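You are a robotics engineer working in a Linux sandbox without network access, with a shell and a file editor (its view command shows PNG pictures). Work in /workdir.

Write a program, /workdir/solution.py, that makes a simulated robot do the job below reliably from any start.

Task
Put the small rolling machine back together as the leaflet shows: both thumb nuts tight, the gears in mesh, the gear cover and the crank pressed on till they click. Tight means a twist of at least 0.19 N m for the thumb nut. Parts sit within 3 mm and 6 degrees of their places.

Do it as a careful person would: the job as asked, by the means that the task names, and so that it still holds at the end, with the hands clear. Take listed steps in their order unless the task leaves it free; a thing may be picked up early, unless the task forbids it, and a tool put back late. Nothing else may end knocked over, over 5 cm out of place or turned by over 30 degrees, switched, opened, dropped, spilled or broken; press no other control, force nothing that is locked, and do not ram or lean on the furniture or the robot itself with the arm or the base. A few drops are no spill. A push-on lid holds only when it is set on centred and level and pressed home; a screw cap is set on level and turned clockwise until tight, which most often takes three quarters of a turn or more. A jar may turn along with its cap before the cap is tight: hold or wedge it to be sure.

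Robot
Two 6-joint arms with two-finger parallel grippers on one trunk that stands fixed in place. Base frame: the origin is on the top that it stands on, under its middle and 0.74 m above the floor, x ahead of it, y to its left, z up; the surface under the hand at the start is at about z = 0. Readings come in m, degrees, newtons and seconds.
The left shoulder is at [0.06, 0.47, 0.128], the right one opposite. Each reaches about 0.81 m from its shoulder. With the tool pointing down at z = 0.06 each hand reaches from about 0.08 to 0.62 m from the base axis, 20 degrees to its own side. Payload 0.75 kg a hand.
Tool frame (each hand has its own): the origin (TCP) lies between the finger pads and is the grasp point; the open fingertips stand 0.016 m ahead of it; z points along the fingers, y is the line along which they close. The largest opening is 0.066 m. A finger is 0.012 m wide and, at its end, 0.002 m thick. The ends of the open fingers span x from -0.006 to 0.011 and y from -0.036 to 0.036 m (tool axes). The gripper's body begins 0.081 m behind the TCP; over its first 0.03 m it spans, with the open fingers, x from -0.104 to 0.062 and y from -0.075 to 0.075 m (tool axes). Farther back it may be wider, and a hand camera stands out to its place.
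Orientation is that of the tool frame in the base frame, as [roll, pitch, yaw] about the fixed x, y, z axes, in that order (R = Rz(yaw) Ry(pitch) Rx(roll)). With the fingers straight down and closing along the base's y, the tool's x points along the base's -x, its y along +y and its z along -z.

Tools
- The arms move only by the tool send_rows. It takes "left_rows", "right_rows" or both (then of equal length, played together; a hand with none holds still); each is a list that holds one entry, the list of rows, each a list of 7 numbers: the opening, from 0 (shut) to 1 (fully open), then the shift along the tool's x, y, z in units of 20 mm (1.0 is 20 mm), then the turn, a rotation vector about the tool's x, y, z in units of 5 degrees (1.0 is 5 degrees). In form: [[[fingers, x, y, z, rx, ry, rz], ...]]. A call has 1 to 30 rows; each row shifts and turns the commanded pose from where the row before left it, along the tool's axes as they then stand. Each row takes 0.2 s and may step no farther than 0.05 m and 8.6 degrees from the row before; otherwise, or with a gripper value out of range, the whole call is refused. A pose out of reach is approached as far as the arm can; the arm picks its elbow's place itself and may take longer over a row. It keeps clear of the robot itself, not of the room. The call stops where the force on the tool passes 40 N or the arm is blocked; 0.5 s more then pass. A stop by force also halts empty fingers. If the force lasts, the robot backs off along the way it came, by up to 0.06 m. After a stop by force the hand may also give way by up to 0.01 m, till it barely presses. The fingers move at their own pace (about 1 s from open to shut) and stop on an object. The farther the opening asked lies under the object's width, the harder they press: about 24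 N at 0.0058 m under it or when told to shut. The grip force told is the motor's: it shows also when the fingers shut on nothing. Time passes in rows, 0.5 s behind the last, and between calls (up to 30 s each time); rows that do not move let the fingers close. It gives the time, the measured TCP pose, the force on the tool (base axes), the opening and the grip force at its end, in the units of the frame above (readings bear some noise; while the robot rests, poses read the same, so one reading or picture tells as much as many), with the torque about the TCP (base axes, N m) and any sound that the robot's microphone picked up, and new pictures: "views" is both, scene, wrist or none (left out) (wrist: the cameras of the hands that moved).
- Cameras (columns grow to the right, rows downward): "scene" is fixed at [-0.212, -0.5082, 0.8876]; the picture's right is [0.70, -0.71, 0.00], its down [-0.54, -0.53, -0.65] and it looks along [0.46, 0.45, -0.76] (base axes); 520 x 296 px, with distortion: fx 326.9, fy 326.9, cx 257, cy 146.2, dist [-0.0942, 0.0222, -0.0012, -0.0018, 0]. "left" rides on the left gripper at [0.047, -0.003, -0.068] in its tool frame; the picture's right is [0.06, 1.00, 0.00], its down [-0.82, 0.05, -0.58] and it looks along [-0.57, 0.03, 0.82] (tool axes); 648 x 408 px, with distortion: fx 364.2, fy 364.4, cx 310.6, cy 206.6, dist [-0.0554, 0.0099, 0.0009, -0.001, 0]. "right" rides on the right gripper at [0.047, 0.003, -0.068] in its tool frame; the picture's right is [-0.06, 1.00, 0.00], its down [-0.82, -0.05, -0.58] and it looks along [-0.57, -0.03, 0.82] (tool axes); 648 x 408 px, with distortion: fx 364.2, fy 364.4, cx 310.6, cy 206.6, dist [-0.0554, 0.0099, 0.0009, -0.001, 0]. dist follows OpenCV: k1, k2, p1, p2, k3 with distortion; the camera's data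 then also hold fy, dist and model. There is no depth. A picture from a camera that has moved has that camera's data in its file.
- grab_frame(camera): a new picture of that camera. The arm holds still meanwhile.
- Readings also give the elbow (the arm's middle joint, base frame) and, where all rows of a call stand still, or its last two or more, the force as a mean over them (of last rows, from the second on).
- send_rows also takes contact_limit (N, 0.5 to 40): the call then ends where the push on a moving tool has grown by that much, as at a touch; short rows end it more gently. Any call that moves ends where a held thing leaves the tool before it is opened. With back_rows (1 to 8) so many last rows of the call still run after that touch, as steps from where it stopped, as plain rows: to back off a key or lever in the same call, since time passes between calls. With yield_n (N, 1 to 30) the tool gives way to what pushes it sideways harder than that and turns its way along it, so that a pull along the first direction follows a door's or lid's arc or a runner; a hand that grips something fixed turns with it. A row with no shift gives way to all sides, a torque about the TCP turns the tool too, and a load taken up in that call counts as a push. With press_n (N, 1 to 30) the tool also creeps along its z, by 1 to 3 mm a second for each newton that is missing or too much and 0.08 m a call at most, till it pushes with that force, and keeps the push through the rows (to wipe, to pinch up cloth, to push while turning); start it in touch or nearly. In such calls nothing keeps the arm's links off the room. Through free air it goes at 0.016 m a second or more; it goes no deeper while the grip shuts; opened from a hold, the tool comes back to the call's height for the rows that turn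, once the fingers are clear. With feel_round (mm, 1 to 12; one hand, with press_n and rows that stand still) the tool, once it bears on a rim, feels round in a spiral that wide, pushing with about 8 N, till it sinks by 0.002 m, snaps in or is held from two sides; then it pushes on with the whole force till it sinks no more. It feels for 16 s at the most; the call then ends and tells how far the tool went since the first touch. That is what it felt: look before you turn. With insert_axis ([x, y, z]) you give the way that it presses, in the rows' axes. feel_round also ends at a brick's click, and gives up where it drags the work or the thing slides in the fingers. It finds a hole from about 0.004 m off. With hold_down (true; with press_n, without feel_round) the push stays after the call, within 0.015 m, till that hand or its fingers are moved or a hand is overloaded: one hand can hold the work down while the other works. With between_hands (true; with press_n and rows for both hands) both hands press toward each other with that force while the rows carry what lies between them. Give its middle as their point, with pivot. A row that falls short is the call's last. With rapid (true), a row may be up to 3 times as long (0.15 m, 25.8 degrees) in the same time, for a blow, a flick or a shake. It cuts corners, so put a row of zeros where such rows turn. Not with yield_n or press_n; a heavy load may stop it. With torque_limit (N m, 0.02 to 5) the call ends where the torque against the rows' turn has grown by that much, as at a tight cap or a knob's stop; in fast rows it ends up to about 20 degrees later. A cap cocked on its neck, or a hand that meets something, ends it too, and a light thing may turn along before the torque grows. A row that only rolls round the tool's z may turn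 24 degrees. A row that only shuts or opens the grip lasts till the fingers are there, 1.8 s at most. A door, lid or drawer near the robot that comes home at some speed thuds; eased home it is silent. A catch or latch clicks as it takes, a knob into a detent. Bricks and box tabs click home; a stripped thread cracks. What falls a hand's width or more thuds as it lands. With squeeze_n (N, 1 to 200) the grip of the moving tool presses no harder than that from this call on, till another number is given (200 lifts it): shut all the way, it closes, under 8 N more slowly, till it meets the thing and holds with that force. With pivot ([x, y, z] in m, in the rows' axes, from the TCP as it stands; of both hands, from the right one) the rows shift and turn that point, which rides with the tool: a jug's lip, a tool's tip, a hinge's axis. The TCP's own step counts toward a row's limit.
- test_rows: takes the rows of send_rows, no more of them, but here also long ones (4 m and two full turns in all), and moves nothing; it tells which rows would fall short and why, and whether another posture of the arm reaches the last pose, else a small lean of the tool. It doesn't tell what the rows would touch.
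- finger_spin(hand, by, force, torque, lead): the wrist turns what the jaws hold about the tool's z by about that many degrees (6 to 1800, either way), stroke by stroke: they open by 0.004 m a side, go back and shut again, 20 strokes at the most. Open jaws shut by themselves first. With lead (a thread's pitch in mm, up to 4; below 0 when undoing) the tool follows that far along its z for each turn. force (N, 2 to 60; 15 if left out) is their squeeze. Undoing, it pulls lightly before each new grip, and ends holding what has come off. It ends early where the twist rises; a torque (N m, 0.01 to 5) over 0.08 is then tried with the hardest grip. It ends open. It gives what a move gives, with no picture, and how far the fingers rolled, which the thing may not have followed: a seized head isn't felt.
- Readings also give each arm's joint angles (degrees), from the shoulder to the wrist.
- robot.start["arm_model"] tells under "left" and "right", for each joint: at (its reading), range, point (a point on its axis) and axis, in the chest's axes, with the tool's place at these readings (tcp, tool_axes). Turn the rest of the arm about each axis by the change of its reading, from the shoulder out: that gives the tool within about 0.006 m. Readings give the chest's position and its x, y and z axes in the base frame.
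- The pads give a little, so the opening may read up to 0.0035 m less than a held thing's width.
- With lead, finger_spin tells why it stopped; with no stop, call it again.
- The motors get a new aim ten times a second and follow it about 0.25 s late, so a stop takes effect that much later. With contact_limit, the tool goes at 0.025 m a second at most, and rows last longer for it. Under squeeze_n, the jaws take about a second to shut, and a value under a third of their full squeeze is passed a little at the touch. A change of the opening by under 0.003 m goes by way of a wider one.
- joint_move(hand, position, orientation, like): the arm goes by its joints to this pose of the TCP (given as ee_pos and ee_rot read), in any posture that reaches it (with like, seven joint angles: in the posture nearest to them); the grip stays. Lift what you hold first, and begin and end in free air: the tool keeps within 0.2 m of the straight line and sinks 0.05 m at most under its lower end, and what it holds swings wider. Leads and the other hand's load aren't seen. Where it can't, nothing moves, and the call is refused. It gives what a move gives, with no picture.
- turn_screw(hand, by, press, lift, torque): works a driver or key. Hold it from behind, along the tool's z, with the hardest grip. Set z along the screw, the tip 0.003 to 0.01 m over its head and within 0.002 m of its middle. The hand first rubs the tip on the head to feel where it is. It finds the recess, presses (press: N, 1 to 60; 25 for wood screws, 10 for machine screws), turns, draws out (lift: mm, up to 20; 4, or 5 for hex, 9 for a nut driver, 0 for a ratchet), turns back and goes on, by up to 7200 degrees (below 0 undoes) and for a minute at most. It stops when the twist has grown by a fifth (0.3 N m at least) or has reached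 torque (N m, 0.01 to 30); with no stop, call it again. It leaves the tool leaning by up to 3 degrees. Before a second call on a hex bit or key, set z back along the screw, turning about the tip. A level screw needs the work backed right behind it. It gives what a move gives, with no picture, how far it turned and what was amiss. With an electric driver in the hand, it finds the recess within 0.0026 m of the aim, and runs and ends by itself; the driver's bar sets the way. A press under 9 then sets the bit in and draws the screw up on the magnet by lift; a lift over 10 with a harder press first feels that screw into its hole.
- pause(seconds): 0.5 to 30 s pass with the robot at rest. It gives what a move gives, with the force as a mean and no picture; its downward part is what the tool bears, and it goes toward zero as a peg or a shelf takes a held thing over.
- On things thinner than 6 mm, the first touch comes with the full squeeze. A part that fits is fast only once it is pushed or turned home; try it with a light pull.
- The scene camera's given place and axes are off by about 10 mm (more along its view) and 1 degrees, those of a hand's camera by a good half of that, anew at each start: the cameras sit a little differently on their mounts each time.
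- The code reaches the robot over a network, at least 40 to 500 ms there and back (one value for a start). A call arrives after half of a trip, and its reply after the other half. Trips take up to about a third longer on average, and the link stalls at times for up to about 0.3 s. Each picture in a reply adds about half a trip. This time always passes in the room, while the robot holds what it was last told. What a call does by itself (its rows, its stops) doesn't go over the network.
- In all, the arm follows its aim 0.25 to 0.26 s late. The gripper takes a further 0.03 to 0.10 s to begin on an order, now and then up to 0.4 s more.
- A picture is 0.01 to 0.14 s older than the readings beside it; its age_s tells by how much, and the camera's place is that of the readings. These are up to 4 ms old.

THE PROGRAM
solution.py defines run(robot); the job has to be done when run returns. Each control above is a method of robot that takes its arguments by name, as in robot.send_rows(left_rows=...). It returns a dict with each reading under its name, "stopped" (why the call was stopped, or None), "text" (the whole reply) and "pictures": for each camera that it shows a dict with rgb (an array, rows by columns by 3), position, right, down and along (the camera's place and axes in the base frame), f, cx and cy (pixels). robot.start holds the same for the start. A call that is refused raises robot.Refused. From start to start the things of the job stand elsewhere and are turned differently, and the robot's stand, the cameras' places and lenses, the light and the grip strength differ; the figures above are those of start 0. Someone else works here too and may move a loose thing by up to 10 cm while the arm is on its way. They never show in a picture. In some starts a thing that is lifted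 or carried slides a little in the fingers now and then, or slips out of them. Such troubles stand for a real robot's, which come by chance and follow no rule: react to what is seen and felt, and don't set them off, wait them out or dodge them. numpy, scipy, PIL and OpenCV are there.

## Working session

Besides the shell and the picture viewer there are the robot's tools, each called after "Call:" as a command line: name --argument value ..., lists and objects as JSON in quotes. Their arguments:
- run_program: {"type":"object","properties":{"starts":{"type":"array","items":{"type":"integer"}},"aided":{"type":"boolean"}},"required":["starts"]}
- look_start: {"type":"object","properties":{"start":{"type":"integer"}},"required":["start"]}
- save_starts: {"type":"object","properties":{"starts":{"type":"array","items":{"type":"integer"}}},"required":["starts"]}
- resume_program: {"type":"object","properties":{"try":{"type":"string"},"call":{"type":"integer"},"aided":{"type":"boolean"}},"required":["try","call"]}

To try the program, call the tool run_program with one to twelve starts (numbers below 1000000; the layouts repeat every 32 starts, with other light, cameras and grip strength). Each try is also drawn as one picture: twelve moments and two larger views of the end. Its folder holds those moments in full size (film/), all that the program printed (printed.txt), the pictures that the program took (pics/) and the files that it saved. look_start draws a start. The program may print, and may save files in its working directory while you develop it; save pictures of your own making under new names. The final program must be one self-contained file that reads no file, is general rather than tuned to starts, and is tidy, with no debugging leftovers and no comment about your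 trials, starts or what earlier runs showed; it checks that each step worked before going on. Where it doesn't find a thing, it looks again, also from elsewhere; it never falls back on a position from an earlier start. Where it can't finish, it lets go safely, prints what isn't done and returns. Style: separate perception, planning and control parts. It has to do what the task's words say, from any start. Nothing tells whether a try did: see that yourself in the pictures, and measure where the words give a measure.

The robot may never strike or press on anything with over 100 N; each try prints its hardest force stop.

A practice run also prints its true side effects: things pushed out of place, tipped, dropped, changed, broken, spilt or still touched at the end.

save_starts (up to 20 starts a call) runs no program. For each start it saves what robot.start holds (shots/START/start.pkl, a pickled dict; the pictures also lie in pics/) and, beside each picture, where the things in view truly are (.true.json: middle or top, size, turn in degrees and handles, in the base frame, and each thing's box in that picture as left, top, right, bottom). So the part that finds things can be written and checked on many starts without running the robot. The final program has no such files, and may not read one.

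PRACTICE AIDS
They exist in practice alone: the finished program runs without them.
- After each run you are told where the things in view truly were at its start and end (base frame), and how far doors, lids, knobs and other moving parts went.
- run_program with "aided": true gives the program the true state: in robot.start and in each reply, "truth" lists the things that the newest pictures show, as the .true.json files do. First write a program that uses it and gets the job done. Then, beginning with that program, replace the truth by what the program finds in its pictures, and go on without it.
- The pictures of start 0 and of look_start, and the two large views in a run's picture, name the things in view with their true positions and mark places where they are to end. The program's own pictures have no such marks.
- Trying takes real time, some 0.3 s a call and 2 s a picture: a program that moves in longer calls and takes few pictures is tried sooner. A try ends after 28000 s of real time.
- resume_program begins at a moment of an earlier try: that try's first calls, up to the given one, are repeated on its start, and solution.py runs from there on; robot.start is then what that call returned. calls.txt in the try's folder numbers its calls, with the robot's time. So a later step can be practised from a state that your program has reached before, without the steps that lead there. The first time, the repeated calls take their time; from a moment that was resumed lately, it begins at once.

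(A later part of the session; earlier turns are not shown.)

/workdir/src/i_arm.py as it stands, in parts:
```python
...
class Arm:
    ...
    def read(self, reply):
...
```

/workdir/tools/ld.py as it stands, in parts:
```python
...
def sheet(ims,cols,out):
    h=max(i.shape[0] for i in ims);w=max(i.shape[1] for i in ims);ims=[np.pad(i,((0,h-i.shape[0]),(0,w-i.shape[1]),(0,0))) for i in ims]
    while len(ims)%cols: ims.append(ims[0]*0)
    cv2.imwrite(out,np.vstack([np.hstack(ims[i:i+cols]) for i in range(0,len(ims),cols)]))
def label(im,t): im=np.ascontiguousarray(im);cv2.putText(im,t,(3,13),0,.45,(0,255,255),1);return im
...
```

```bash
cd /workdir && cat src/h_grasp.py src/i_arm.py x/dev.py tools/build.py tools/ld.py tools/fits.py tools/sl.py
```

```text
# ---------------------------------------------------------------------------
# Planning: grips that suit both where a part waits and where it goes
# ---------------------------------------------------------------------------

PAD = np.array([1.0, 0.0, 9.0]) * MM
TIP_ENDS = np.array([[-5, 0, 16], [9.5, 0, 16]]) * MM
TILTS = np.array([0, 12, -12, 24, -24, 36, -36, 48]) * DEG
SPARE = 12 * MM


def grip_on(shape, turn, tilt):
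    """The tool's pose in a part's frame."""
    T = tool_frame((0, 0, 0), turn, tilt) @ pose(p=-PAD)
    return shift(z=HANDLING[shape].tips * MM - apply(T, TIP_ENDS)[:, 2].min()) @ T


def column_cost(space, T, heights, wanted):
    """The cost of moving the tool straight up and down through these heights over a pose."""
    joints = [space.chain.joints_for(shift(z=h) @ T) for h in heights]
    if any(q is None for q in joints) or np.abs(joints[0] - joints[-1]).max() > 70 * DEG:
        return np.inf
    least = np.inf
    for q in joints:
        least = min(least, space.gap(q, table=False))
        if least < 0.5 * MM:
            return np.inf
    return max(map(strain, joints)) + 3 * max(0, 1 - least / wanted) ** 2


def pick_heights(shape):
    handling = HANDLING[shape]
    clear = shape.corners[:, 2].max() - handling.tips * MM + 14 * MM
    return 0, 0.5 * clear, max(clear, handling.lift * MM)


def pick_options(space, part, tilt):
    """(cost, turn) of the ways to take a part with the tool so tilted, the best first."""
    turns = HANDLING[part.shape].turns or np.arange(24) * np.pi / 12
    costs = [column_cost(space, part.pose @ grip_on(part.shape, turn, tilt), pick_heights(part.shape), 10 * MM)
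             for turn in turns]
    return sorted((cost, turn) for cost, turn in zip(costs, turns) if cost < np.inf)


def place_options(space, place, shape, grip, rise):
    """(cost, pose) of the part in its place, in all its like-looking turns, the best first."""
    period = HANDLING[shape].period or np.pi / 12
    poses = [place @ upright((0, 0, 0), k * period) for k in range(round(2 * np.pi / period))]
    costs = [column_cost(space, T @ grip, (0, 0.5 * rise, rise), 6 * MM) for T in poses]
    return sorted(((cost, T) for cost, T in zip(costs, poses) if cost < np.inf), key=lambda option: option[0])


def plan_grip(space, part, place, rise, tilts=TILTS):
    """(cost, grip) of the best grip for carrying a part to a place; None if there is none."""
    best = None
    for tilt in tilts:
        if best and best[0] < 2 * abs(tilt):
            break
        options = pick_options(space, part, tilt)
        for cost, turn in options[:2 if HANDLING[part.shape].period > TOOTH else 1]:
            grip = grip_on(part.shape, turn, tilt)
            places = place_options(space, place, part.shape, grip, rise)
            if places and (not best or cost + places[0][0] + 2 * abs(tilt) < best[0]):
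                best = cost + places[0][0] + 2 * abs(tilt), grip
    return best


# ---------------------------------------------------------------------------
# Control: one arm
# ---------------------------------------------------------------------------

FULL_OPENING = 0.066


class Arm:
    """Moves an arm by its joints, allowing for their friction, and takes its pictures."""

    PLAY = np.array([0.35, 0.48, 0.41, 0.16, 0.12, 0.33]) * DEG
    STILL = np.array([0.1, 0.1, 0.13, 0.1, 0.1, 0.15]) * DEG

    def __init__(self, robot, side):
        self.robot, self.side = robot, side
        shoulder = np.add(robot.start["chest position"], robot.start["arm_model"][side]["point"][1])
        self.chain = Chain(side, shoulder)
        self.read(robot.start)
        self.mount = inv(self.chain.forward(self.q)) @ Picture(robot.start["pictures"][side]).pose
        self.aim, self.drift, self.grip = self.q, np.zeros(6), 1.0
        self.load = None

    def read(self, reply):
        self.reply = reply
        R = Rotation.from_euler("xyz", reply[self.side + "_ee_rot"], degrees=True).as_matrix()
        rough = np.delete(reply[self.side + "_joint angles"], 2) * DEG
        q = self.chain.inverse(pose(R, reply[self.side + "_ee_pos"]))
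        self.q = q if q is not None and np.abs(q - rough).max() < DEG else rough
        self.opening = reply[self.side + "_opening"]
        self.force = np.array(reply[self.side + "_contact_force"])

    @property
    def tool(self):
        return self.chain.true_pose(self.q)

    def bias(self, q):
        """How far a joint's aim must lie from it to bear the arm's weight."""
        upper, _, hand = self.chain.levers(q)
        prior = [0, -0.68 - 0.5 * upper - 0.4 * hand, -0.47 - 0.7 * upper + 0.6 * hand, 0, 0.2 * upper - hand, 0]
        return np.array(prior) * DEG + self.drift

    def renew_aim(self, rise=0.004):
        """Give the arm an aim outright, so that the rows start from a known one."""
        T = shift(z=rise) @ self.chain.forward(self.q + self.bias(self.q))
        angles = Rotation.from_matrix(T[:3, :3]).as_euler("xyz", degrees=True)
        self.read(self.robot.joint_move(hand=self.side, position=T[:3, 3].tolist(), orientation=angles.tolist(),
                                        like=list(self.reply[self.side + "_joint angles"])))
        self.aim = self.chain.inverse(T)

    def rows_along(self, aims, pace):
        rows, last = [], self.aim
        for q in aims:
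            n = 1
            while True:
                poses = [self.chain.forward(last + (q - last) * i / n) for i in range(n + 1)]
                steps = np.array([untwist(inv(A) @ B) for A, B in zip(poses, poses[1:])])
                excess = max(norm(steps[:, :3]).max() / pace, norm(steps[:, 3:]).max() / (8.3 * DEG))
                if excess <= 1:
                    break
                n = max(n + 1, int(n * excess))
            for i, step in enumerate(steps):
                row = np.r_[self.grip, step[:3] / 0.02, step[3:] / (5 * DEG)]
                rows.append((row.tolist(), last + (q - last) * (i + 1) / n))
            last = q
        return rows

    def send(self, aims, pace=0.04, **options):
        """Send the joints through these aims; tells why the arm stopped, if it did."""
        rows = self.rows_along(aims, pace)
        for first in range(0, len(rows), 30):
            batch = rows[first:first + 30]
            self.read(self.robot.send_rows(**{self.side + "_rows": [[row for row, _ in batch]]}, **options))
            self.aim = batch[-1][1]
            if self.reply["stopped"] or "out of reach" in self.reply["text"]:
                self.aim = self.q
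                return self.reply["stopped"] or "out of reach"
        return None

    def follow(self, path, free=True, **options):
        """Go through joint readings, with the aim ahead of each joint by its friction."""
        aims, last, sense = [], self.q, np.zeros(6)
        for q in path:
            moves = np.abs(q - last) > self.STILL
            sense = np.where(moves, np.sign(q - last), sense)
            aims.append(q + self.bias(q) + sense * self.PLAY)
            last = np.where(moves, q, last)
        stopped = self.send(aims + aims[-1:], **options)
        if free and not stopped:
            lead = self.aim - self.q - self.bias(self.q)
            expected = np.where(sense != 0, sense * self.PLAY, np.clip(lead, -self.PLAY, self.PLAY))
            self.drift = np.clip(self.drift + 0.55 * (lead - expected), -2.5 * DEG, 2.5 * DEG)
        return stopped

    def joints_for(self, T):
        q = self.chain.joints_for(T)
        if q is None:
            raise Trouble("a pose is out of reach")
        return q

    def move(self, T, pace=0.012, **options):
        """Move the tool straight to a pose."""
        A = self.tool
        n = int(max(norm(T[:3, 3] - A[:3, 3]) / (0.8 * pace), norm(untwist(inv(A) @ T)[3:]) / (6 * DEG))) + 1
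        return self.follow([self.joints_for(blend(A, T, (i + 1) / n)) for i in range(n)], **options)

    def settle(self, T, across=0.9 * MM, up=1.0 * MM, turn=0.6 * DEG, point=(0, 0, 0), tries=6):
        """Repeat a move until a point of the tool is near enough; the demand eases with each try."""
        for n in range(tries):
            miss, ease = apply(T, point) - apply(self.tool, point), 1 + 0.12 * n
            if norm(miss[:2]) < across * ease and abs(miss[2]) < up * ease \
                    and norm(untwist(inv(T) @ self.tool)[3:]) < turn * ease:
                break
            self.follow([self.joints_for(T)])

    def set_fingers(self, opening, **options):
        self.grip = float(np.clip(opening / FULL_OPENING, 0, 1))
        self.send([self.aim] * 2, **options)

    def picture(self):
        self.send([self.aim], views="wrist")
        picture = Picture(self.reply["pictures"][self.side])
        picture.pose, picture.joints = self.tool @ self.mount, self.q
        picture.mask_fingers(self.mount, self.opening)
        return picture
import pickle,time,os
np.set_printoptions(precision=2,suppress=True,linewidth=220)
LOGF=open('log.txt','w');T0=time.time()
def say(*a): print(*a,file=LOGF,flush=True)
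class Tap:
    def __init__(s,robot): s.r=robot;s.start=robot.start;s.Refused=robot.Refused;s.n=0;s.truth=list(robot.start.get('truth',[]))
    def __getattr__(s,k):
        f=getattr(s.r,k)
        def g(**kw):
            d=f(**kw);s.n+=1
            if d.get('truth'): s.truth=d['truth']
            head=d['text'].split('\nclock:')[0] if not d['text'].startswith('clock') else ''
            extra=[l for l in d['text'].split('\n') if not l.startswith(('clock','left_','right_','chest','left joints','right joints','stops so far'))]
            if extra: say('   #',s.n,k,' | '.join(extra)[:600])
            return d
        return g
def six(D): return np.r_[D[:3,3]/MM,rotvec(D[:3,:3])/DEG]

VERB=[0];_send=Arm.send
def send(s,aims,*a,**k):
    q0=s.q;c0=s.aim;r=_send(s,aims,*a,**k)
    if VERB[0]: say('    ',s.robot.n,s.side[0],len(aims),'daim',(aims[-1]-c0)/DEG,'dq',(s.q-q0)/DEG,'lead',(s.aim-s.q)/DEG,'p',s.tool[:3,3]/MM,'F',s.force)
    return r
Arm.send=send
import sys,glob
parts=[open(f).read() for f in sorted(glob.glob('/workdir/src/*.py'))]
for extra in sys.argv[1:]: parts.append('\n\n'+open(f'/workdir/x/{extra}.py').read())
s=''.join(parts);compile(s,'solution.py','exec');open('/workdir/solution.py','w').write(s);print(len(s.splitlines()),'lines')
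import glob,pickle,sys,time,json
exec(''.join(open(f).read() for f in sorted(glob.glob('/workdir/src/*.py'))))
np.set_printoptions(precision=2,suppress=True,linewidth=200)
def six(D): return np.r_[D[:3,3]/MM,rotvec(D[:3,:3])/DEG]
def pic(s):
    p=Picture(s['data']);p.pose=s['pose'];p.joints=s['q'];p.mask_fingers(inv(s['tool'])@s['pose'],s['opening']);return p
def draw(p,items,sc=3,half=None,centre=None,others=(),gain=1):
    im=cv2.resize(np.clip(p.rgb[:,:,::-1].astype(float)*gain,0,255).astype(np.uint8),None,fx=sc,fy=sc,interpolation=cv2.INTER_CUBIC);allp=[]
    for k,(sh,T,*o) in enumerate(items):
        pts=visible_edges(p,sh,T,o[0] if o else others)[0]
        if not len(pts): continue
        u=p.pixels(apply(T,pts));ok=p.shows(apply(T,pts));allp.append(u[ok])
        for a in u[ok]: cv2.circle(im,tuple(((a+.5)*sc*8-4).astype(int)),8,[(0,0,255),(0,255,0),(255,0,255),(0,255,255)][k%4],-1,cv2.LINE_AA,3)
    if half:
        c=np.array(centre) if centre is not None else (np.vstack(allp).mean(0) if sum(map(len,allp)) else p.centre);c=(c*sc).astype(int);h=int(half*sc)
        im=np.pad(im,((h,h),(h,h),(0,0)))[c[1]:c[1]+2*h,c[0]:c[0]+2*h]
    return im
def sheet(ims,cols,out):
    h=max(i.shape[0] for i in ims);w=max(i.shape[1] for i in ims);ims=[np.pad(i,((0,h-i.shape[0]),(0,w-i.shape[1]),(0,0))) for i in ims]
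    while len(ims)%cols: ims.append(ims[0]*0)
    cv2.imwrite(out,np.vstack([np.hstack(ims[i:i+cols]) for i in range(0,len(ims),cols)]))
def label(im,t): im=np.ascontiguousarray(im);cv2.putText(im,t,(3,13),0,.45,(0,255,255),1);return im
def dims(build,x0,pics,T0,sig=(2,2,.2,.1,.1,.01),psig=.7,cam=(.4,.4,.4,.1,.1,.1)):
    x=np.array(x0,float);n=len(x);m=len(pics);g=np.zeros(6);c=np.zeros((m,6))
    P=np.r_[np.broadcast_to(psig,n),sigmas(*sig),np.tile(sigmas(*cam),m)]
    f=[locate(p,build(*x),T0,np.diag(sigmas(*sig))) for p in pics];T0=max(f,key=lambda a:a.support*min(a.count,60)).pose
    for it,reach in enumerate((5,4,3,3,2,2,2,1.5,1.5)):
        H=np.diag(P**-2.);b=-np.r_[x-x0,g,c.ravel()]/P**2;sh=build(*x);res=[]
        for i,p in enumerate(pics):
            T=T0@twist(g+c[i]);eye=apply(inv(T),p.pose[:3,3]);pts,tan,sg=sh.edges(eye);ok=~sh.hides(pts,eye,-.35*MM)&p.shows(apply(T,pts))
            if ok.sum()<5: continue
            u,nr,J=linearise(p,T,pts[ok],tan[ok]);off,st=p.find_edges(u,nr,sg[ok],np.full(len(u),float(reach)));A=np.zeros((len(u),len(P)))
            for k in range(n):
                for e in(1e-3,-1e-3):
                    p2=build(*(x+np.eye(n)[k]*e)).edges(eye)[0]
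                    if len(p2)==len(pts): A[:,k]=(J[:,:3]*(p2-pts)[ok]).sum(1)/e;break
            A[:,n:n+6]=J;A[:,n+6+6*i:n+12+6*i]=J;w=st**2/(st**2+14**2)/.3**2/(1+(off/(.5*reach))**2)**2
            H+=A.T@(A*w[:,None]);b+=A.T@(w*off);res.append(np.mean((abs(off)<.9)*np.minimum(st/16,1)))
        d=np.linalg.solve(H,b);x=x+d[:n];g=g+d[n:n+6];c=c+d[n+6:].reshape(m,6)
    print('x',x,'sd',np.sqrt(np.diag(np.linalg.inv(H)))[:n],'sup',np.array(res),'pose',six(T0@twist(g)))
    return build(*x),[T0@twist(g+c[i]) for i in range(m)]
# fits.py run out cols scale half idx...
exec(open('/workdir/tools/ld.py').read())
SH={v.name:v for v in list(globals().values()) if isinstance(v,Shape)}
SH|={k:machine_shape(k) for k in range(16)}
S=pickle.load(open(sys.argv[1]+'/shots.pkl','rb'));ims=[]
for i in map(int,sys.argv[6:]):
    s=S[i];p=pic(s);half=int(sys.argv[5]);sc=float(sys.argv[4])
    im=draw(p,[(SH[n],T,[(SH[a],b) for a,b in o]) for n,g,T,sp,o in s["fits"]],sc,half or None,gain=1.3)
    ims.append(label(im,f"{i} {s['tag']}"))
sheet(ims,int(sys.argv[3]),sys.argv[2])
import re,sys
for l in open(sys.argv[1]+'/log.txt'):
    l=re.sub(r'\s+',' ',l.rstrip()).replace('[ ','[').replace(' ]',']')
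    print(l[:int(sys.argv[2]) if len(sys.argv)>2 else 200])
```

```bash
cd /workdir && cat x/lab.py x/e5.py x/e7.py x/e8.py; ls runs | tail -20
```

```text
import json
SHAPES={s.name:s for s in HANDLING}|{HOUSING.name:HOUSING}
class Lab:
    def __init__(s,robot,start):
        s.r=Tap(robot);s.L=Arm(s.r,'left');s.R=Arm(s.r,'right');s.shots=[];s.fitted=[];s.step=0
        s.things=[Thing(SHAPES[t['name']],upright([*t['centre'][:2],t['foot_top_z'][0]],t['yaw']*DEG)@shift(-.0327*(t['name']=='crank'))) for t in robot.start['truth'] if t['name'] in SHAPES]
        inr=[t for t in s.things if t.shape in(LONG_ROLLER,SHORT_ROLLER,WIPER,TUBE)]
        c=np.mean([t.pose[:3,3] for t in inr],0)*[1,1,0]
        s.things+=[Thing(RACK,upright(c,yaw_of(inr[0].pose))),Thing(MAST,np.eye(4)),Thing(FOOT,shift(.06,.47)),Thing(FOOT,shift(.06,-.47)),Thing(LEAFLET,shift(.47,.108))]
        s.H=s.get(HOUSING)
    def get(s,shape,k=0): return [t for t in s.things if t.shape is shape][k]
    def all(s): return s.things+[Thing(t.shape,s.H.pose@t.pose) for t in s.fitted]
    def space(s,a,skip=(),opening=None,load=True):
        o=s.R if a is s.L else s.L;return Space(a.chain,[t for t in s.all() if t not in skip]+arm_things(o.chain,o.q),opening or a.opening,a.load if load else None)
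    def go(s,a,q,**k):
        t=time.time();r=s.space(a).route(a.q,q)
        if time.time()-t>1: say('slow route',time.time()-t)
        if r is None: pickle.dump((s.space(a).__dict__|dict(hand=a.opening,load=a.load and (a.load.shape.name,a.load.pose),chain=a.chain.__dict__),a.q,q),open('noroute.pkl','wb'));raise Trouble('no route')
        st=a.follow(r,**k)
        if st: raise Trouble(st)
    def view(s,a,target,dist,bearing,slant,tag=''):
        sp=s.space(a);best=None
        home=yaw_to(a.chain.shoulder-target)
        for dd,db,ds,roll in itertools.product((0,.03,.06,.1),(0,.4,-.4),(0,-.25,.25),(0,.6,-.6,1.2,-1.2,2,-2,3)):
            c=dd*8+abs(db)+abs(ds)*2+abs(roll)*.2
            if best and c>best[0]: continue
            q=view_joints(sp,a.mount,target,dist+dd,home+bearing+db,max(0,slant+ds),roll)
            if q is None: continue
            c+=strain(q)
            if (best is None or c<best[0]) and sp.gap(q)>.018: best=(c,q)
        if best is None: raise Trouble('no view')
        s.go(a,best[1]);return s.snap(a,tag)
    def snap(s,a,tag=''):
        p=a.picture();s.shots.append(dict(data=a.reply['pictures'][a.side],q=a.q,side=a.side,pose=p.pose,tool=a.tool,opening=a.opening,n=s.r.n,tag=tag,truth=s.r.truth,fits=[]));return p
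    def loc(s,p,shape,guess,spread,others=(),tag=''):
        f=locate(p,shape,guess,spread,others);s.shots[-1]['fits'].append((shape.name if shape.name!='machine' else s.step,guess,f.pose,spread,[(a.name,b) for a,b in others]))
        say('  loc',len(s.shots)-1,tag,shape.name,round(f.support,2),f.count,six(inv(guess)@f.pose),'sd',norm(f.spread)/sigmas(1,1,1,1,1,1));return f
    def truth(s,name,near):
        c=[t for t in s.r.truth if t['name']==name]
        if c:
            t=min(c,key=lambda t:norm(np.array(t['centre'])-near));H=[t for t in s.r.truth if t['name']=='end housing']
            rel=apply(inv(upright([*H[0]['centre'][:2],0],H[0]['yaw']*DEG)),t['centre'])/MM if H else None
            say('  TRUTH',name,t['centre'],'rel',rel,'yaw',t['yaw'],'tilt',t['tilt'],t['foot_top_z'],'housing',[(h['centre'],h['yaw'],h['tilt']) for h in H])
    def mount(s,a):
        shots=[]
        for o in(.03,.008,.066):
            a.set_fingers(o);p=a.picture();shots.append((Picture(a.reply['pictures'][a.side]),a.opening))
        m=fit_mount(shots,a.mount);say('mount',six(inv(a.mount)@m));a.mount=m
    def calibrate(s,a,thing):
        cal=Calibration(a.chain,a.mount,thing.pose);target=apply(thing.pose,[0,0,0 if thing.shape is PLATE else .05 if s.step<7 else .14])
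        for k,(d,b,sl) in enumerate([(.3,0,.2),(.3,1.4,.5),(.3,-1.4,.5),(.3,3.1,.4),(.3,0,.55),(.27,0,0)]):
            try: p=s.view(a,target,d+.03*(thing.shape is PLATE),b,sl,'cal')
            except Trouble: continue
            others=[(t.shape,t.pose) for t in s.things if t is not thing and t is not s.H]
            f=s.loc(p,thing.shape,cal.landmark(),cal.spread(a.q) if k else spread_about(inv(thing.pose)@p.pose,10,10,6,2.5,2.5,4),others)
            if f.support>.6: cal.add(a.q,inv(p.pose)@f.pose,f.information);a.mount=cal.mount()
        say(cal.x[:9]/DEG,six(inv(thing.pose)@cal.landmark()));thing.pose=cal.landmark()
    def park(s,a): s.go(a,a.joints_for(tool_frame([.32,.43*a.chain.sign,.27],-.15*a.chain.sign)))
    def save(s): pickle.dump(s.shots,open('shots.pkl','wb'))
    def keep(s,name):
        st=dict(things=[(t.shape.name,t.pose) for t in s.things],fitted=[(t.shape.name,t.pose) for t in s.fitted],step=s.step,n=s.r.n,arms=[{k:v for k,v in a.__dict__.items() if k in('mount','aim','drift','grip')}|dict(off=a.chain.offsets,sag=a.chain.sag,load=a.load and (a.load.shape.name,a.load.pose)) for a in(s.L,s.R)])
        pickle.dump(st,open(f'state_{s.r.n}.pkl','wb'));say('STATE',name,s.r.n,'wall %.0f'%(time.time()-T0))
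    @staticmethod
    def resume(robot,path):
        st=pickle.load(open(path,'rb'));s=Lab.__new__(Lab);s.r=Tap(robot);s.r.n=st['n'];s.shots=[];s.step=st['step']
        al=SHAPES|{x.name:x for x in(RACK,MAST,FOOT,LEAFLET)};s.things=[Thing(al[n],p) for n,p in st['things']];s.fitted=[Thing(al[n],p) for n,p in st['fitted']];s.H=s.get(HOUSING)
        for side,d in zip(('left','right'),st['arms']):
            a=Arm.__new__(Arm);a.robot=s.r;a.side=side;a.chain=Chain(side,[.06,.47 if side=='left' else -.47,.128]);a.chain.offsets=d.pop('off');a.chain.sag=d.pop('sag');l=d.pop('load');a.__dict__.update(d);a.load=l and Thing(al[l[0]],l[1]);a.read(robot.start);setattr(s,side[0].upper(),a)
        return s
    def others(s,*skip): return [(t.shape,t.pose) for t in s.all() if t not in skip and t.shape in SHAPES.values()]
    def pick(s,a,t,place,rise,tilts=TILTS):
        h=HANDLING[t.shape];op=h.width*MM+SPARE;top=t.shape.corners[:,2].max()
        a.set_fingers(.066);p=s.view(a,apply(t.pose,[0,0,top-.005]),.15,0,.4)
        tall=top>.1
        f=s.loc(p,t.shape,t.pose,spread_about([0,0,0],5,5,1.5,*[1.5 if tall else .3]*2,(18 if t.shape is GEAR else 3) if h.period else 0),s.others(t),'far');t.pose=f.pose
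        _,grip=plan_grip(s.space(a,[t],op-.003),t,place,rise,tilts);say('grip',six(grip))
        a.set_fingers(op);H=shift(z=pick_heights(t.shape)[2])@t.pose@grip;s.go(a,a.joints_for(H));p=s.snap(a)
        f=s.loc(p,t.shape,t.pose,np.c_[f.spread,spread_about(inv(t.pose)@p.pose,.7,.7,.7,.2,.2,.2)][:,:],s.others(t),'near');t.pose=f.pose
        T=t.pose@grip;n0=s.r.n;a.move(shift(z=.006)@T);a.settle(shift(z=.006)@T,2*MM,2*MM,DEG,PAD,2);a.move(T);a.settle(T,1.1*MM,.9*MM,.8*DEG,PAD);e0=six(inv(T)@a.tool)
        a.set_fingers(0);say('pick',t.shape.name,'calls',s.r.n-n0,'err',e0,'after',six(inv(T)@a.tool),'open',a.opening,'grip',a.reply[a.side+'_grasp_force'],'F',a.force)
        G=inv(grip);m=inv(a.tool)@t.pose;D=untwist(m@grip);D[[1,3,5]]=0;a.load=Thing(t.shape,twist(D)@G);s.things.remove(t)
        a.move(shift(z=h.lift*MM)@a.tool);s.in_hand(a,s.snap(a))
    def in_hand(s,a,p):
        l=a.load;T=a.tool@l.pose;sp=spread_about(inv(l.pose)@pose(p=PAD),1.5,.3,1.5,.4,2,3 if l.shape is GEAR else .5)
        f=s.loc(p,l.shape,T,sp,tag='hand');new=inv(a.tool)@f.pose;say('     in hand change',six(new@inv(l.pose)),'foot',(new[:3,3]-l.pose[:3,3])/MM);l.pose=new
    def see_machine(s,a,p):
        oth=([(a.load.shape,a.tool@a.load.pose)] if a.load else [])
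        f=s.loc(p,machine_shape(s.step),s.H.pose,spread_about([0,0,.06 if s.step<7 else .15],2,2,1,.3,.3,1),oth,'machine')
        if f.support>.5: s.H.pose=f.pose
    def approach(s,a,st,yaw=0):
        h=HANDLING[st.shape];rise=(st.start-st.seat+8)*MM
        place=s.H.pose@upright([st.x*MM,0,st.seat*MM],yaw)
        c,P=place_options(s.space(a,(),h.width*MM+.008,False),place,st.shape,inv(a.load.pose),rise)[0];rel=upright(place[:3,3]*0,yaw_of(inv(s.H.pose)@P));rel=shift(st.x*MM,0,st.seat*MM)@rel
        sp=s.space(a);best=None;side=h.width*MM/2+.014
        T=s.H.pose@shift(0,0,(st.start-st.seat+10)*MM)@rel@inv(a.load.pose)
        for d in ([s.H.pose[:3,1]*k for k in(.03,-.03)] if st.start<100 else [T[:3,1]*k for k in(side,-side)] if st.shape is TUBE else [s.H.pose[:3,1]*k for k in(.05,-.05)] if st.shape is COVER else [Z*.008]):
            q=a.chain.joints_for(pose(p=d)@T)
            if q is not None:
                c=-sp.gap(q)
                if best is None or c<best[0]-.002: best=(c,q)
        s.go(a,best[1]);p=s.snap(a);s.in_hand(a,p);s.see_machine(a,p)
        return rel
    def foot(s,a,rel): return six(inv(s.H.pose@shift(rel[0,3]))@a.tool@a.load.pose@inv(pose(rel[:3,:3])))
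    def at(s,a,st,rel,z,dx=0,dy=0): return s.H.pose@shift(dx*MM,dy*MM,(z-st.seat)*MM)@rel@inv(a.load.pose)
    def release(s,a,st,rel):
        a.set_fingers(a.opening+.009);s.fitted.append(Thing(st.shape,rel));l=a.load;a.load=None
        a.move(shift(z=max(.03,(200-st.seat-HANDLING[st.shape].tips)*MM if st.seat>100 else .04))@a.tool);s.snap(a,'after');s.truth(st.shape.name,apply(s.H.pose@rel,[0,0,.01]))
def insert(s,a,st,rel,tries=6):
    pt=a.load.pose[:3,3]
    a.move(s.at(a,st,rel,st.start+8));say(' hover',s.foot(a,rel))
    if st.start>st.mouth:
        a.settle(s.at(a,st,rel,st.start+6),point=pt,up=2*MM)
        a.move(s.at(a,st,rel,st.mouth+6),pace=.003,contact_limit=8);say(' through',s.foot(a,rel),a.force,a.reply['stopped']);s.snap(a,'through')
    for k in range(tries):
        T=s.at(a,st,rel,st.mouth+3.5);a.move(T);n0=s.r.n;a.settle(T,.7*MM,1.5*MM,point=pt);say(' settled',s.r.n-n0,s.foot(a,rel),a.force)
        a.move(s.at(a,st,rel,st.mouth-6),pace=.003,free=False);f=s.foot(a,rel);say(' peck',k,f,a.force)
        if f[2]<st.mouth-3: break
    else: raise Trouble('not in')
    if st.seat+6<st.mouth-6: a.move(s.at(a,st,rel,st.seat+4),pace=.008,free=False,contact_limit=15);say(' near',s.foot(a,rel),a.force)
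    for k in range(6):
        a.move(s.at(a,st,rel,st.seat-4),pace=.003,free=False);f=s.foot(a,rel);say(' seat',f,a.force)
        if f[2]<st.seat+2.5: break
        T=s.at(a,st,rel,f[2]+2.5);a.move(T);a.settle(T,.6*MM,1.5*MM,point=pt,tries=3);say('  again',s.foot(a,rel))
def wiggle(s,a,st,rel,z,r1=2.0,n=17):
    a.follow([a.joints_for(s.at(a,st,rel,z,r*np.cos(k),r*np.sin(k))) for k,r in zip(np.arange(n+1)*np.pi/4,np.r_[np.linspace(1,r1,n),0])],free=False);say('   wig',s.foot(a,rel),a.force)
def roll(s,a,ang,step=22*DEG,**k):
    n=int(abs(ang)/step)+1;t=a.reply['clock'];q0=a.q
    a.read(s.r.send_rows(**{a.side+'_rows':[[[a.grip,0,0,0,0,0,ang/n/(5*DEG)]]*n]},**k))
    a.aim=a.q if a.reply['stopped'] else a.aim-np.eye(6)[5]*ang*a.chain.sign
    say('  roll',round(ang/DEG),'dt %.1f'%(a.reply['clock']-t),'dq',(a.q-q0)/DEG,'lead',(a.aim-a.q)/DEG,'p',apply(inv(s.H.pose),a.tool[:3,3])/MM,a.force,a.reply[a.side+'_wrist_torque'],a.opening,a.reply['stopped'])
def click(s,a,st,rel):
    pt=a.load.pose[:3,3]
    a.move(s.at(a,st,rel,st.start+8));a.settle(s.at(a,st,rel,st.start+4),1.5*MM,point=pt,up=2*MM);say(' hover',s.foot(a,rel))
    for k in range(6):
        T=s.at(a,st,rel,st.mouth+3.5);a.move(T);n0=s.r.n;a.settle(T,.7*MM,1.5*MM,point=pt);say(' settled',s.r.n-n0,s.foot(a,rel),a.force)
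        if k==0: p=s.snap(a);s.in_hand(a,p);s.see_machine(a,p);s.truth(st.shape.name,a.tool[:3,3]);say(s.foot(a,rel));continue
        a.move(s.at(a,st,rel,st.mouth-7),pace=.003,free=False);f=s.foot(a,rel);say(' peck',k,f,a.force)
        if f[2]<st.mouth-3: break
    else: raise Trouble('no')
    for z in np.r_[np.arange(st.mouth-10,st.seat-35,-3)]:
        a.move(s.at(a,st,rel,z),pace=.003,free=False);say(' z',z,s.foot(a,rel),a.force)
        if a.force[2]>25 or 'click' in a.reply['text']: break
    s.snap(a,'pressed');s.truth(st.shape.name,a.tool[:3,3]);say(list(a.reply)[-8:])
    a.move(s.at(a,st,rel,st.seat),free=False)
def run(robot):
    s=Lab.resume(robot,'/workdir/runs/029_start17/state_441.pkl');a=s.R
    try:
        st=STEPS[13];rel=upright([0,0,.142],round(yaw_of(inv(s.H.pose)@a.tool@a.load.pose)/np.pi)*np.pi);click(s,a,st,rel);s.release(a,st,rel);s.step+=1
        a.set_fingers(.066);s.view(a,apply(s.H.pose,[0,0,.16]),.14,0,.7,'m');s.park(a);s.keep('crank')
        a=s.L;a.set_fingers(.066);p=s.view(a,apply(s.H.pose,[0,0,.14]),.2,0,.3);s.H.pose=s.loc(p,machine_shape(14),s.H.pose,spread_about([0,0,.14],8,8,1,.3,.3,2)).pose
        st=STEPS[14];s.pick(a,s.get(st.shape),s.H.pose@upright([st.x*MM,0,st.seat*MM]),(st.start-st.seat+8)*MM);s.keep('held')
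        rel=s.approach(a,st);click(s,a,st,rel);s.release(a,st,rel);s.step+=1
        a.set_fingers(.066);s.view(a,apply(s.H.pose,[0,0,.16]),.16,0,.9,'m');s.view(a,apply(s.H.pose,[0,0,.16]),.16,1.5,.9,'m');s.keep('end')
    finally: s.save();print(time.time()-T0)
def run(robot):
    s=Lab(robot,0);L,R=s.L,s.R;floor=[.185]
    s.things=[t for t in s.things if t.shape is not LEAFLET]+[Thing(LEAFLET,shift(.41,y)) for y in(.25,.0,-.55)]
    def space(a,*k,**kw):
        o=R if a is L else L;return Space(a.chain,[t for t in s.things if t.shape in(MAST,FOOT,LEAFLET)]+arm_things(o.chain,o.q),a.opening,floor=floor[0])
    s.space=space
    def look(a,x,y,tag,z=0,d=.34):
        try: s.view(a,np.array([x,y,z]),d,0,0,tag)
        except Trouble as e: say('no',x,y,e)
    try:
        L.renew_aim(.02);R.renew_aim(.02);s.park(R);s.mount(L)
        look(L,.24,.12,'pre');look(L,.12,.2,'pre')
        s.calibrate(L,s.H)
        for x,y in((.12,.42),(.3,.45),(.42,.42),(.42,.2),(.25,.25),(.1,.2),(.12,-.02),(.4,-.02),(.35,-.2)): look(L,x,y,'L')
        s.park(L);s.mount(R);s.calibrate(R,s.get(PLATE))
        for x,y in((.12,-.05),(.1,-.25),(.4,-.28),(.4,-.05)): look(R,x,y,'R')
        s.keep('end')
    finally: s.save();print(round(time.time()-T0))
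021_start17
022_start17
023_start17
024_start17
025_start17
026_start17
027_start17
028_start17
029_start17
030_start17
031_start0
031_start11
031_start12
031_start19
031_start22
031_start24
031_start26
031_start3
031_start31
031_start9
```

```bash
cd /workdir && python - <<'E'
import pickle,numpy as np
np.set_printoptions(precision=2,suppress=True,linewidth=200)
for s in range(32):
    d=pickle.load(open(f'shots/{s}/start.pkl','rb'))
    print(s,d['left_ee_pos'],d['left_ee_rot'],d['right_ee_pos'],d['right_ee_rot'],d['right_joint angles'])
print(d.keys())
E
for s in 0 12 19; do python tools/sl.py runs/031_start$s 170 | head -30; done
```

```text
0 [0.3493, 0.4266, 0.2634] [179.7, -1.1, 180.0] [0.395, -0.4704, 0.2022] [179.9, -1.1, -179.9] [-0.1, -3.7, 0.0, 99.3, 0.1, 85.5, -0.3]
1 [0.3122, 0.1662, 0.2389] [179.1, -0.8, 179.8] [0.275, -0.0824, 0.2699] [-179.0, -0.6, -179.5] [60.9, 19.8, 0.0, 54.8, 0.1, 106.6, 60.4]
2 [0.311, 0.4552, 0.2686] [179.8, -0.9, 179.9] [0.3959, -0.469, 0.2618] [-179.9, -1.1, -180.0] [0.2, -3.4, 0.0, 87.6, -0.1, 97.0, 0.2]
3 [0.3564, 0.4358, 0.2482] [179.8, -1.0, -180.0] [0.2871, 0.0067, 0.217] [-178.9, -0.6, -179.4] [64.5, 48.1, 0.0, 15.7, 0.1, 117.4, 63.9]
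4 [0.2992, 0.2931, 0.3418] [179.3, -0.9, 179.9] [0.3474, -0.055, 0.2172] [-179.0, -0.8, -179.4] [55.3, 34.4, 0.0, 41.0, 0.1, 105.8, 54.7]
5 [0.2684, 0.4115, 0.2842] [179.6, -0.8, -179.9] [0.3961, -0.4687, 0.2765] [-179.9, -1.1, 180.0] [0.3, -3.1, 0.0, 84.4, -0.1, 99.8, 0.3]
6 [0.3572, 0.2663, 0.2197] [179.3, -0.9, 179.9] [0.287, -0.0142, 0.2172] [-178.8, -0.6, -179.5] [63.5, 36.3, 0.0, 37.9, 0.1, 107.3, 63.0]
7 [0.2996, 0.4123, 0.3059] [179.7, -0.9, 179.9] [0.3948, -0.4692, 0.2022] [-179.9, -1.1, -179.6] [0.2, -3.7, 0.0, 99.3, -0.1, 85.5, -0.3]
8 [0.2931, 0.1979, 0.2621] [179.2, -0.8, 179.8] [0.3449, -0.0649, 0.2173] [-179.0, -0.8, -179.4] [54.8, 31.2, 0.0, 46.6, 0.1, 103.5, 54.2]
9 [0.3733, 0.4412, 0.2549] [179.9, -1.0, -180.0] [0.2875, 0.0055, 0.2162] [-178.9, -0.6, -179.5] [64.4, 46.7, 0.0, 18.6, 0.1, 116.1, 63.9]
10 [0.3264, 0.2619, 0.2709] [179.3, -0.9, 179.9] [0.3499, -0.029, 0.2164] [-178.9, -0.8, -179.4] [56.7, 48.0, 0.0, 16.0, 0.1, 117.4, 56.1]
11 [0.3296, 0.3137, 0.3118] [179.5, -0.9, -180.0] [0.2875, -0.0054, 0.2167] [-178.8, -0.7, -179.6] [63.9, 39.9, 0.0, 31.4, 0.1, 110.1, 63.4]
12 [0.2694, 0.3949, 0.2949] [179.6, -0.9, 180.0] [0.3968, -0.471, 0.2898] [-180.0, -1.0, -180.0] [-0.1, -2.6, 0.0, 81.3, 0.0, 102.3, -0.2]
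13 [0.3205, 0.1482, 0.2188] [179.1, -0.8, 179.8] [0.326, -0.134, 0.2593] [-179.1, -0.8, -179.6] [51.6, 15.6, 0.0, 63.2, 0.1, 102.4, 51.2]
14 [0.3178, 0.1541, 0.2186] [179.1, -0.9, 179.8] [0.3366, -0.101, 0.218] [-179.1, -0.7, -179.5] [53.1, 21.9, 0.0, 61.7, 0.1, 97.6, 52.6]
15 [0.3168, 0.3397, 0.2726] [179.5, -0.9, 179.8] [0.3944, -0.4696, 0.2017] [-179.9, -1.2, -179.7] [0.1, -3.7, 0.0, 99.4, -0.1, 85.5, -0.3]
16 [0.3478, 0.2326, 0.2455] [179.3, -0.9, 179.8] [0.3476, -0.0521, 0.2175] [-179.0, -0.7, -179.6] [55.4, 35.4, 0.0, 39.4, 0.1, 106.5, 55.0]
17 [0.2838, 0.3083, 0.3488] [179.4, -0.9, 180.0] [0.2875, 0.0008, 0.2156] [-178.8, -0.6, -179.6] [64.2, 42.9, 0.0, 26.0, 0.1, 112.5, 63.7]
18 [0.2763, 0.2218, 0.2997] [179.2, -0.7, 179.9] [0.3491, -0.0446, 0.2169] [-178.9, -0.8, -179.5] [55.8, 38.3, 0.0, 34.3, 0.1, 108.8, 55.3]
19 [0.2832, 0.3085, 0.3205] [179.4, -0.9, -180.0] [0.394, -0.469, 0.2019] [-179.9, -1.0, -180.0] [0.3, -3.8, 0.0, 99.6, -0.1, 85.3, 0.2]
20 [0.3504, 0.412, 0.2473] [179.8, -1.1, -180.0] [0.3945, -0.4702, 0.2022] [180.0, -1.2, -179.8] [0.0, -3.7, 0.0, 99.3, 0.0, 85.6, -0.3]
21 [0.3604, 0.344, 0.2574] [179.4, -1.0, -180.0] [0.2868, -0.0109, 0.217] [-178.7, -0.7, -179.5] [63.7, 37.4, 0.0, 35.9, 0.1, 108.2, 63.1]
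22 [0.2981, 0.1909, 0.2778] [179.1, -0.8, 179.9] [0.3961, -0.4714, 0.2702] [179.9, -1.2, 180.0] [-0.3, -3.2, 0.0, 85.7, 0.1, 98.7, -0.3]
23 [0.3816, 0.3785, 0.2913] [179.7, -1.2, 179.9] [0.3947, -0.4701, 0.202] [179.9, -1.1, 179.9] [-0.1, -3.7, 0.0, 99.3, 0.1, 85.5, 0.0]
24 [0.3718, 0.1899, 0.2182] [179.1, -1.0, 179.7] [0.3239, -0.1382, 0.2188] [-179.1, -0.8, -179.7] [51.5, 13.6, 0.0, 73.9, 0.1, 93.7, 51.1]
25 [0.3075, 0.2841, 0.3132] [179.4, -0.9, 179.8] [0.3945, -0.4704, 0.2021] [-179.9, -1.1, -179.8] [0.0, -3.7, 0.0, 99.3, -0.1, 85.6, -0.3]
26 [0.3165, 0.2747, 0.3064] [179.4, -0.8, 179.8] [0.3452, -0.064, 0.2174] [-179.0, -0.8, -179.5] [54.9, 31.5, 0.0, 46.1, 0.1, 103.7, 54.4]
27 [0.2879, 0.2074, 0.295] [179.2, -0.7, 180.0] [0.349, -0.0371, 0.2165] [-178.9, -0.8, -179.3] [56.3, 41.5, 0.0, 28.4, 0.1, 111.5, 55.6]
28 [0.2975, 0.1919, 0.2576] [179.2, -0.7, 179.8] [0.3428, -0.0771, 0.2165] [-179.0, -0.8, -179.5] [54.2, 27.9, 0.0, 52.4, 0.1, 101.1, 53.7]
29 [0.3381, 0.4358, 0.3292] [179.8, -1.0, -179.9] [0.3946, -0.4694, 0.2021] [180.0, -1.2, -179.6] [0.1, -3.7, 0.0, 99.3, 0.0, 85.6, -0.3]
30 [0.3231, 0.3369, 0.3187] [179.4, -0.9, -180.0] [0.3948, -0.4697, 0.2018] [-179.9, -1.2, -179.9] [0.1, -3.7, 0.0, 99.4, -0.1, 85.5, 0.0]
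31 [0.2995, 0.3273, 0.3408] [179.4, -0.9, 179.9] [0.3945, -0.4698, 0.202] [-179.9, -1.1, 179.8] [0.1, -3.7, 0.0, 99.4, -0.1, 85.5, 0.2]
dict_keys(['stopped', 'text', 'clock', 'left_ee_pos', 'left_ee_rot', 'left_contact_force', 'left_wrist_torque', 'left_opening', 'left_grasp_force', 'left_joint angles', 'left_elbow', 'right_ee_pos', 'right_ee_rot', 'right_contact_force', 'right_wrist_torque', 'right_opening', 'right_grasp_force', 'right_joint angles', 'right_elbow', 'chest position', 'chest axes', 'pictures', 'arm_model'])
mount [-4.23 -1.29 -0.95 0.22 -0.24 -0.24]
 loc 2 end housing 0.91 264 [7.16 -0.79 -1.56 -0.06 -0.77 -1.75] sd [0.07 0.06 0.22 0.05 0.05 0.05]
 loc 3 end housing 0.92 262 [0.7 0.44 -0.61 0.34 -0.72 0.16] sd [0.06 0.09 0.14 0.05 0.04 0.07]
 loc 4 end housing 0.93 262 [-1.83 -1.17 0.85 -0.27 0.11 0.04] sd [0.07 0.09 0.16 0.05 0.04 0.06]
 loc 5 end housing 0.9 263 [-2.3 -1.03 0.85 -0.05 0.08 0.25] sd [0.11 0.06 0.21 0.04 0.05 0.05]
 loc 6 end housing 0.93 211 [-0.77 -1.13 1.43 -0.05 -0.06 0.05] sd [0.15 0.05 0.25 0.04 0.05 0.04]
 loc 7 end housing 0.91 247 [0.21 -0.05 0.13 -0.11 0.07 -0.01] sd [0.06 0.05 0.25 0.04 0.07 0.04]
[0.03 0.07 -0.3 0.16 -0.37 1.61 -0.08 -0.01 0.03] [0.49 -2.59 0.14 -0.03 -0.02 -0.09]
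no 0.12 0.42 no view
mount [-5.08 1.99 -0.21 -0.53 -0.11 0.79]
 loc 16 side plate 1.0 192 [0.66 -28.3 4.25 -4.79 2.12 4.1] sd [0.05 0.09 0.34 0.62 0.38 0.08]
 loc 17 side plate 0.98 192 [-2.7 0.33 2.81 -0.03 1.27 -0.04] sd [0.19 0.06 0.36 0.37 0.17 0.06]
 loc 18 side plate 1.0 192 [-0.79 0.48 0.55 -0.08 -0.14 -0.12] sd [0.06 0.17 0.27 0.18 0.21 0.13]
 loc 19 side plate 1.0 192 [-3.63 -1.16 0.05 -0.1 0.42 -0.1] sd [0.06 0.05 0.3 0.23 0.23 0.06]
 loc 20 side plate 0.89 192 [0.83 0.27 -0.54 -0.14 0.05 -0.01] sd [0.17 0.2 0.39 0.2 0.18 0.1]
 loc 21 side plate 1.0 187 [-0.47 -0.24 -0.26 0. 0.12 0.01] sd [0.05 0.04 0.23 0.23 0.2 0.06]
[0.34 0.61 -0.11 -4.89 -2.35 4.5 0.13 0.02 -0.26] [11.26 13.37 0.01 0. 0.01 -0.77]
STATE end 68 wall 118
mount [1.1 8.27 -4.84 0.01 0.33 -0.95]
 loc 2 end housing 0.92 262 [0.72 -18.5 10.45 -3.37 0.03 -0.55] sd [0.07 0.08 0.18 0.05 0.04 0.06]
 loc 3 end housing 0.94 238 [0.69 2.16 -1.14 0.54 -0.31 -0.03] sd [0.15 0.1 0.3 0.06 0.06 0.06]
 loc 4 end housing 0.94 262 [1.95 1.06 -0.76 -0.09 -0.65 -0.02] sd [0.09 0.07 0.16 0.05 0.05 0.05]
 loc 5 end housing 0.78 262 [1.58 -0.82 -0.8 -0.15 -0.43 0.15] sd [0.07 0.09 0.18 0.05 0.05 0.07]
 loc 6 end housing 0.94 263 [-0.76 0.19 0.33 0.05 0.08 -0.12] sd [0.09 0.09 0.17 0.06 0.04 0.06]
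 loc 7 end housing 0.9 242 [0.22 -0.25 -0.14 -0.27 -0.16 0.13] sd [0.06 0.08 0.23 0.06 0.06 0.06]
[0.08 -0.12 0.05 -3.43 -1.26 0.24 -0.12 -0. -0.27] [5.19 6.97 0.06 0. -0.03 0.95]
no 0.12 0.42 no view
no 0.35 -0.2 no view
mount [-1.06 4.33 6.67 0.19 -0.1 -0.44]
 loc 15 side plate 1.0 192 [0.78 11.22 -6.18 2.24 -0.01 0.33] sd [0.09 0.08 0.43 0.84 0.37 0.07]
 loc 16 side plate 1.0 192 [-1.93 1.36 0.7 0.74 -0.12 -0.12] sd [0.08 0.2 0.33 0.22 0.22 0.12]
 loc 17 side plate 1.0 192 [0.17 0.3 -1.05 -0.05 -0.33 0.04] sd [0.07 0.15 0.29 0.18 0.21 0.11]
 loc 18 side plate 1.0 192 [0.22 -0.09 0.05 0.1 0. -0.1] sd [0.22 0.07 0.36 0.24 0.14 0.06]
 loc 19 side plate 1.0 192 [0.21 -0.04 -0.1 0.03 0.01 0.07] sd [0.05 0.04 0.23 0.23 0.2 0.05]
[-0.15 -0.1 -0.08 2.48 -0.05 0.21 -0.07 -0. -0.08] [0.45 -5.82 -0.01 0. -0. 0.69]
STATE end 64 wall 138
mount [-1.71 0.9 -8.9 0.03 0.17 0.08]
 loc 2 end housing 0.88 181 [2.98 -11.2 -1.26 -2.4 -1.18 -0.58] sd [0.08 0.08 0.26 0.06 0.05 0.07]
 loc 3 end housing 0.88 209 [-1.38 0.75 -0.13 0.19 0.08 0.1] sd [0.13 0.09 0.3 0.07 0.05 0.07]
 loc 4 end housing 0.89 215 [-0.44 -0.34 1.48 0.04 -0.09 -0.07] sd [0.13 0.07 0.23 0.05 0.05 0.04]
 loc 5 end housing 0.89 221 [0.52 0.09 -1.07 0.29 -0.04 0.12] sd [0.08 0.08 0.22 0.04 0.05 0.06]
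 loc 6 end housing 0.92 226 [0.39 0.46 -1.2 -0.05 -0.18 -0.] sd [0.08 0.09 0.17 0.05 0.05 0.06]
 loc 7 end housing 0.9 216 [0.05 0.01 0.76 -0.09 -0.27 -0.08] sd [0.06 0.06 0.21 0.04 0.05 0.04]
[-0.17 -0.13 0.18 2.28 1.48 -0.07 -0.09 0.01 -0.03] [-4.94 8.3 -0.01 -0.01 -0.01 -0.81]
no 0.12 0.42 no view
mount [2.02 -2.86 -6.2 0.04 0.18 0.15]
 loc 16 side plate 1.0 173 [-4.62 -16. 4.2 -2.59 2.07 1.01] sd [0.2 0.22 0.6 0.43 0.34 0.12]
 loc 17 side plate 0.98 86 [1.16 2.75 0.2 0.75 0.31 -0.13] sd [0.38 0.17 0.69 0.45 0.28 0.11]
 loc 18 side plate 1.0 123 [-0.02 2.22 0.44 -0.07 -0.33 -0.28] sd [0.06 0.19 0.34 0.27 0.28 0.16]
 loc 19 side plate 0.96 123 [0.27 -0.09 0.21 -0. -0.02 0.02] sd [0.21 0.2 0.47 0.3 0.21 0.11]
 loc 20 side plate 1.0 130 [-0.23 -0.97 -0.64 -0.13 -0.05 0.14] sd [0.09 0.08 0.39 0.26 0.23 0.08]
[0.25 0.3 0.31 -3.51 -0.59 0.61 0.04 0.02 0.25] [9.72 4.62 -0.05 0. 0. -0.15]
STATE end 67 wall 123
```

```bash
cd /workdir && python - <<'E'
exec(open('/workdir/tools/ld.py').read())
S=pickle.load(open('runs/031_start12/shots.pkl','rb'))
ims=[label(cv2.resize(np.array(s['data']['rgb'])[:,:,::-1],None,fx=.6,fy=.6,interpolation=cv2.INTER_AREA),f"{i} {s['tag']} {s['side']}") for i,s in enumerate(S)]
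sheet(ims,5,'v/a.png');print(len(S))
E
```

```text
24
```

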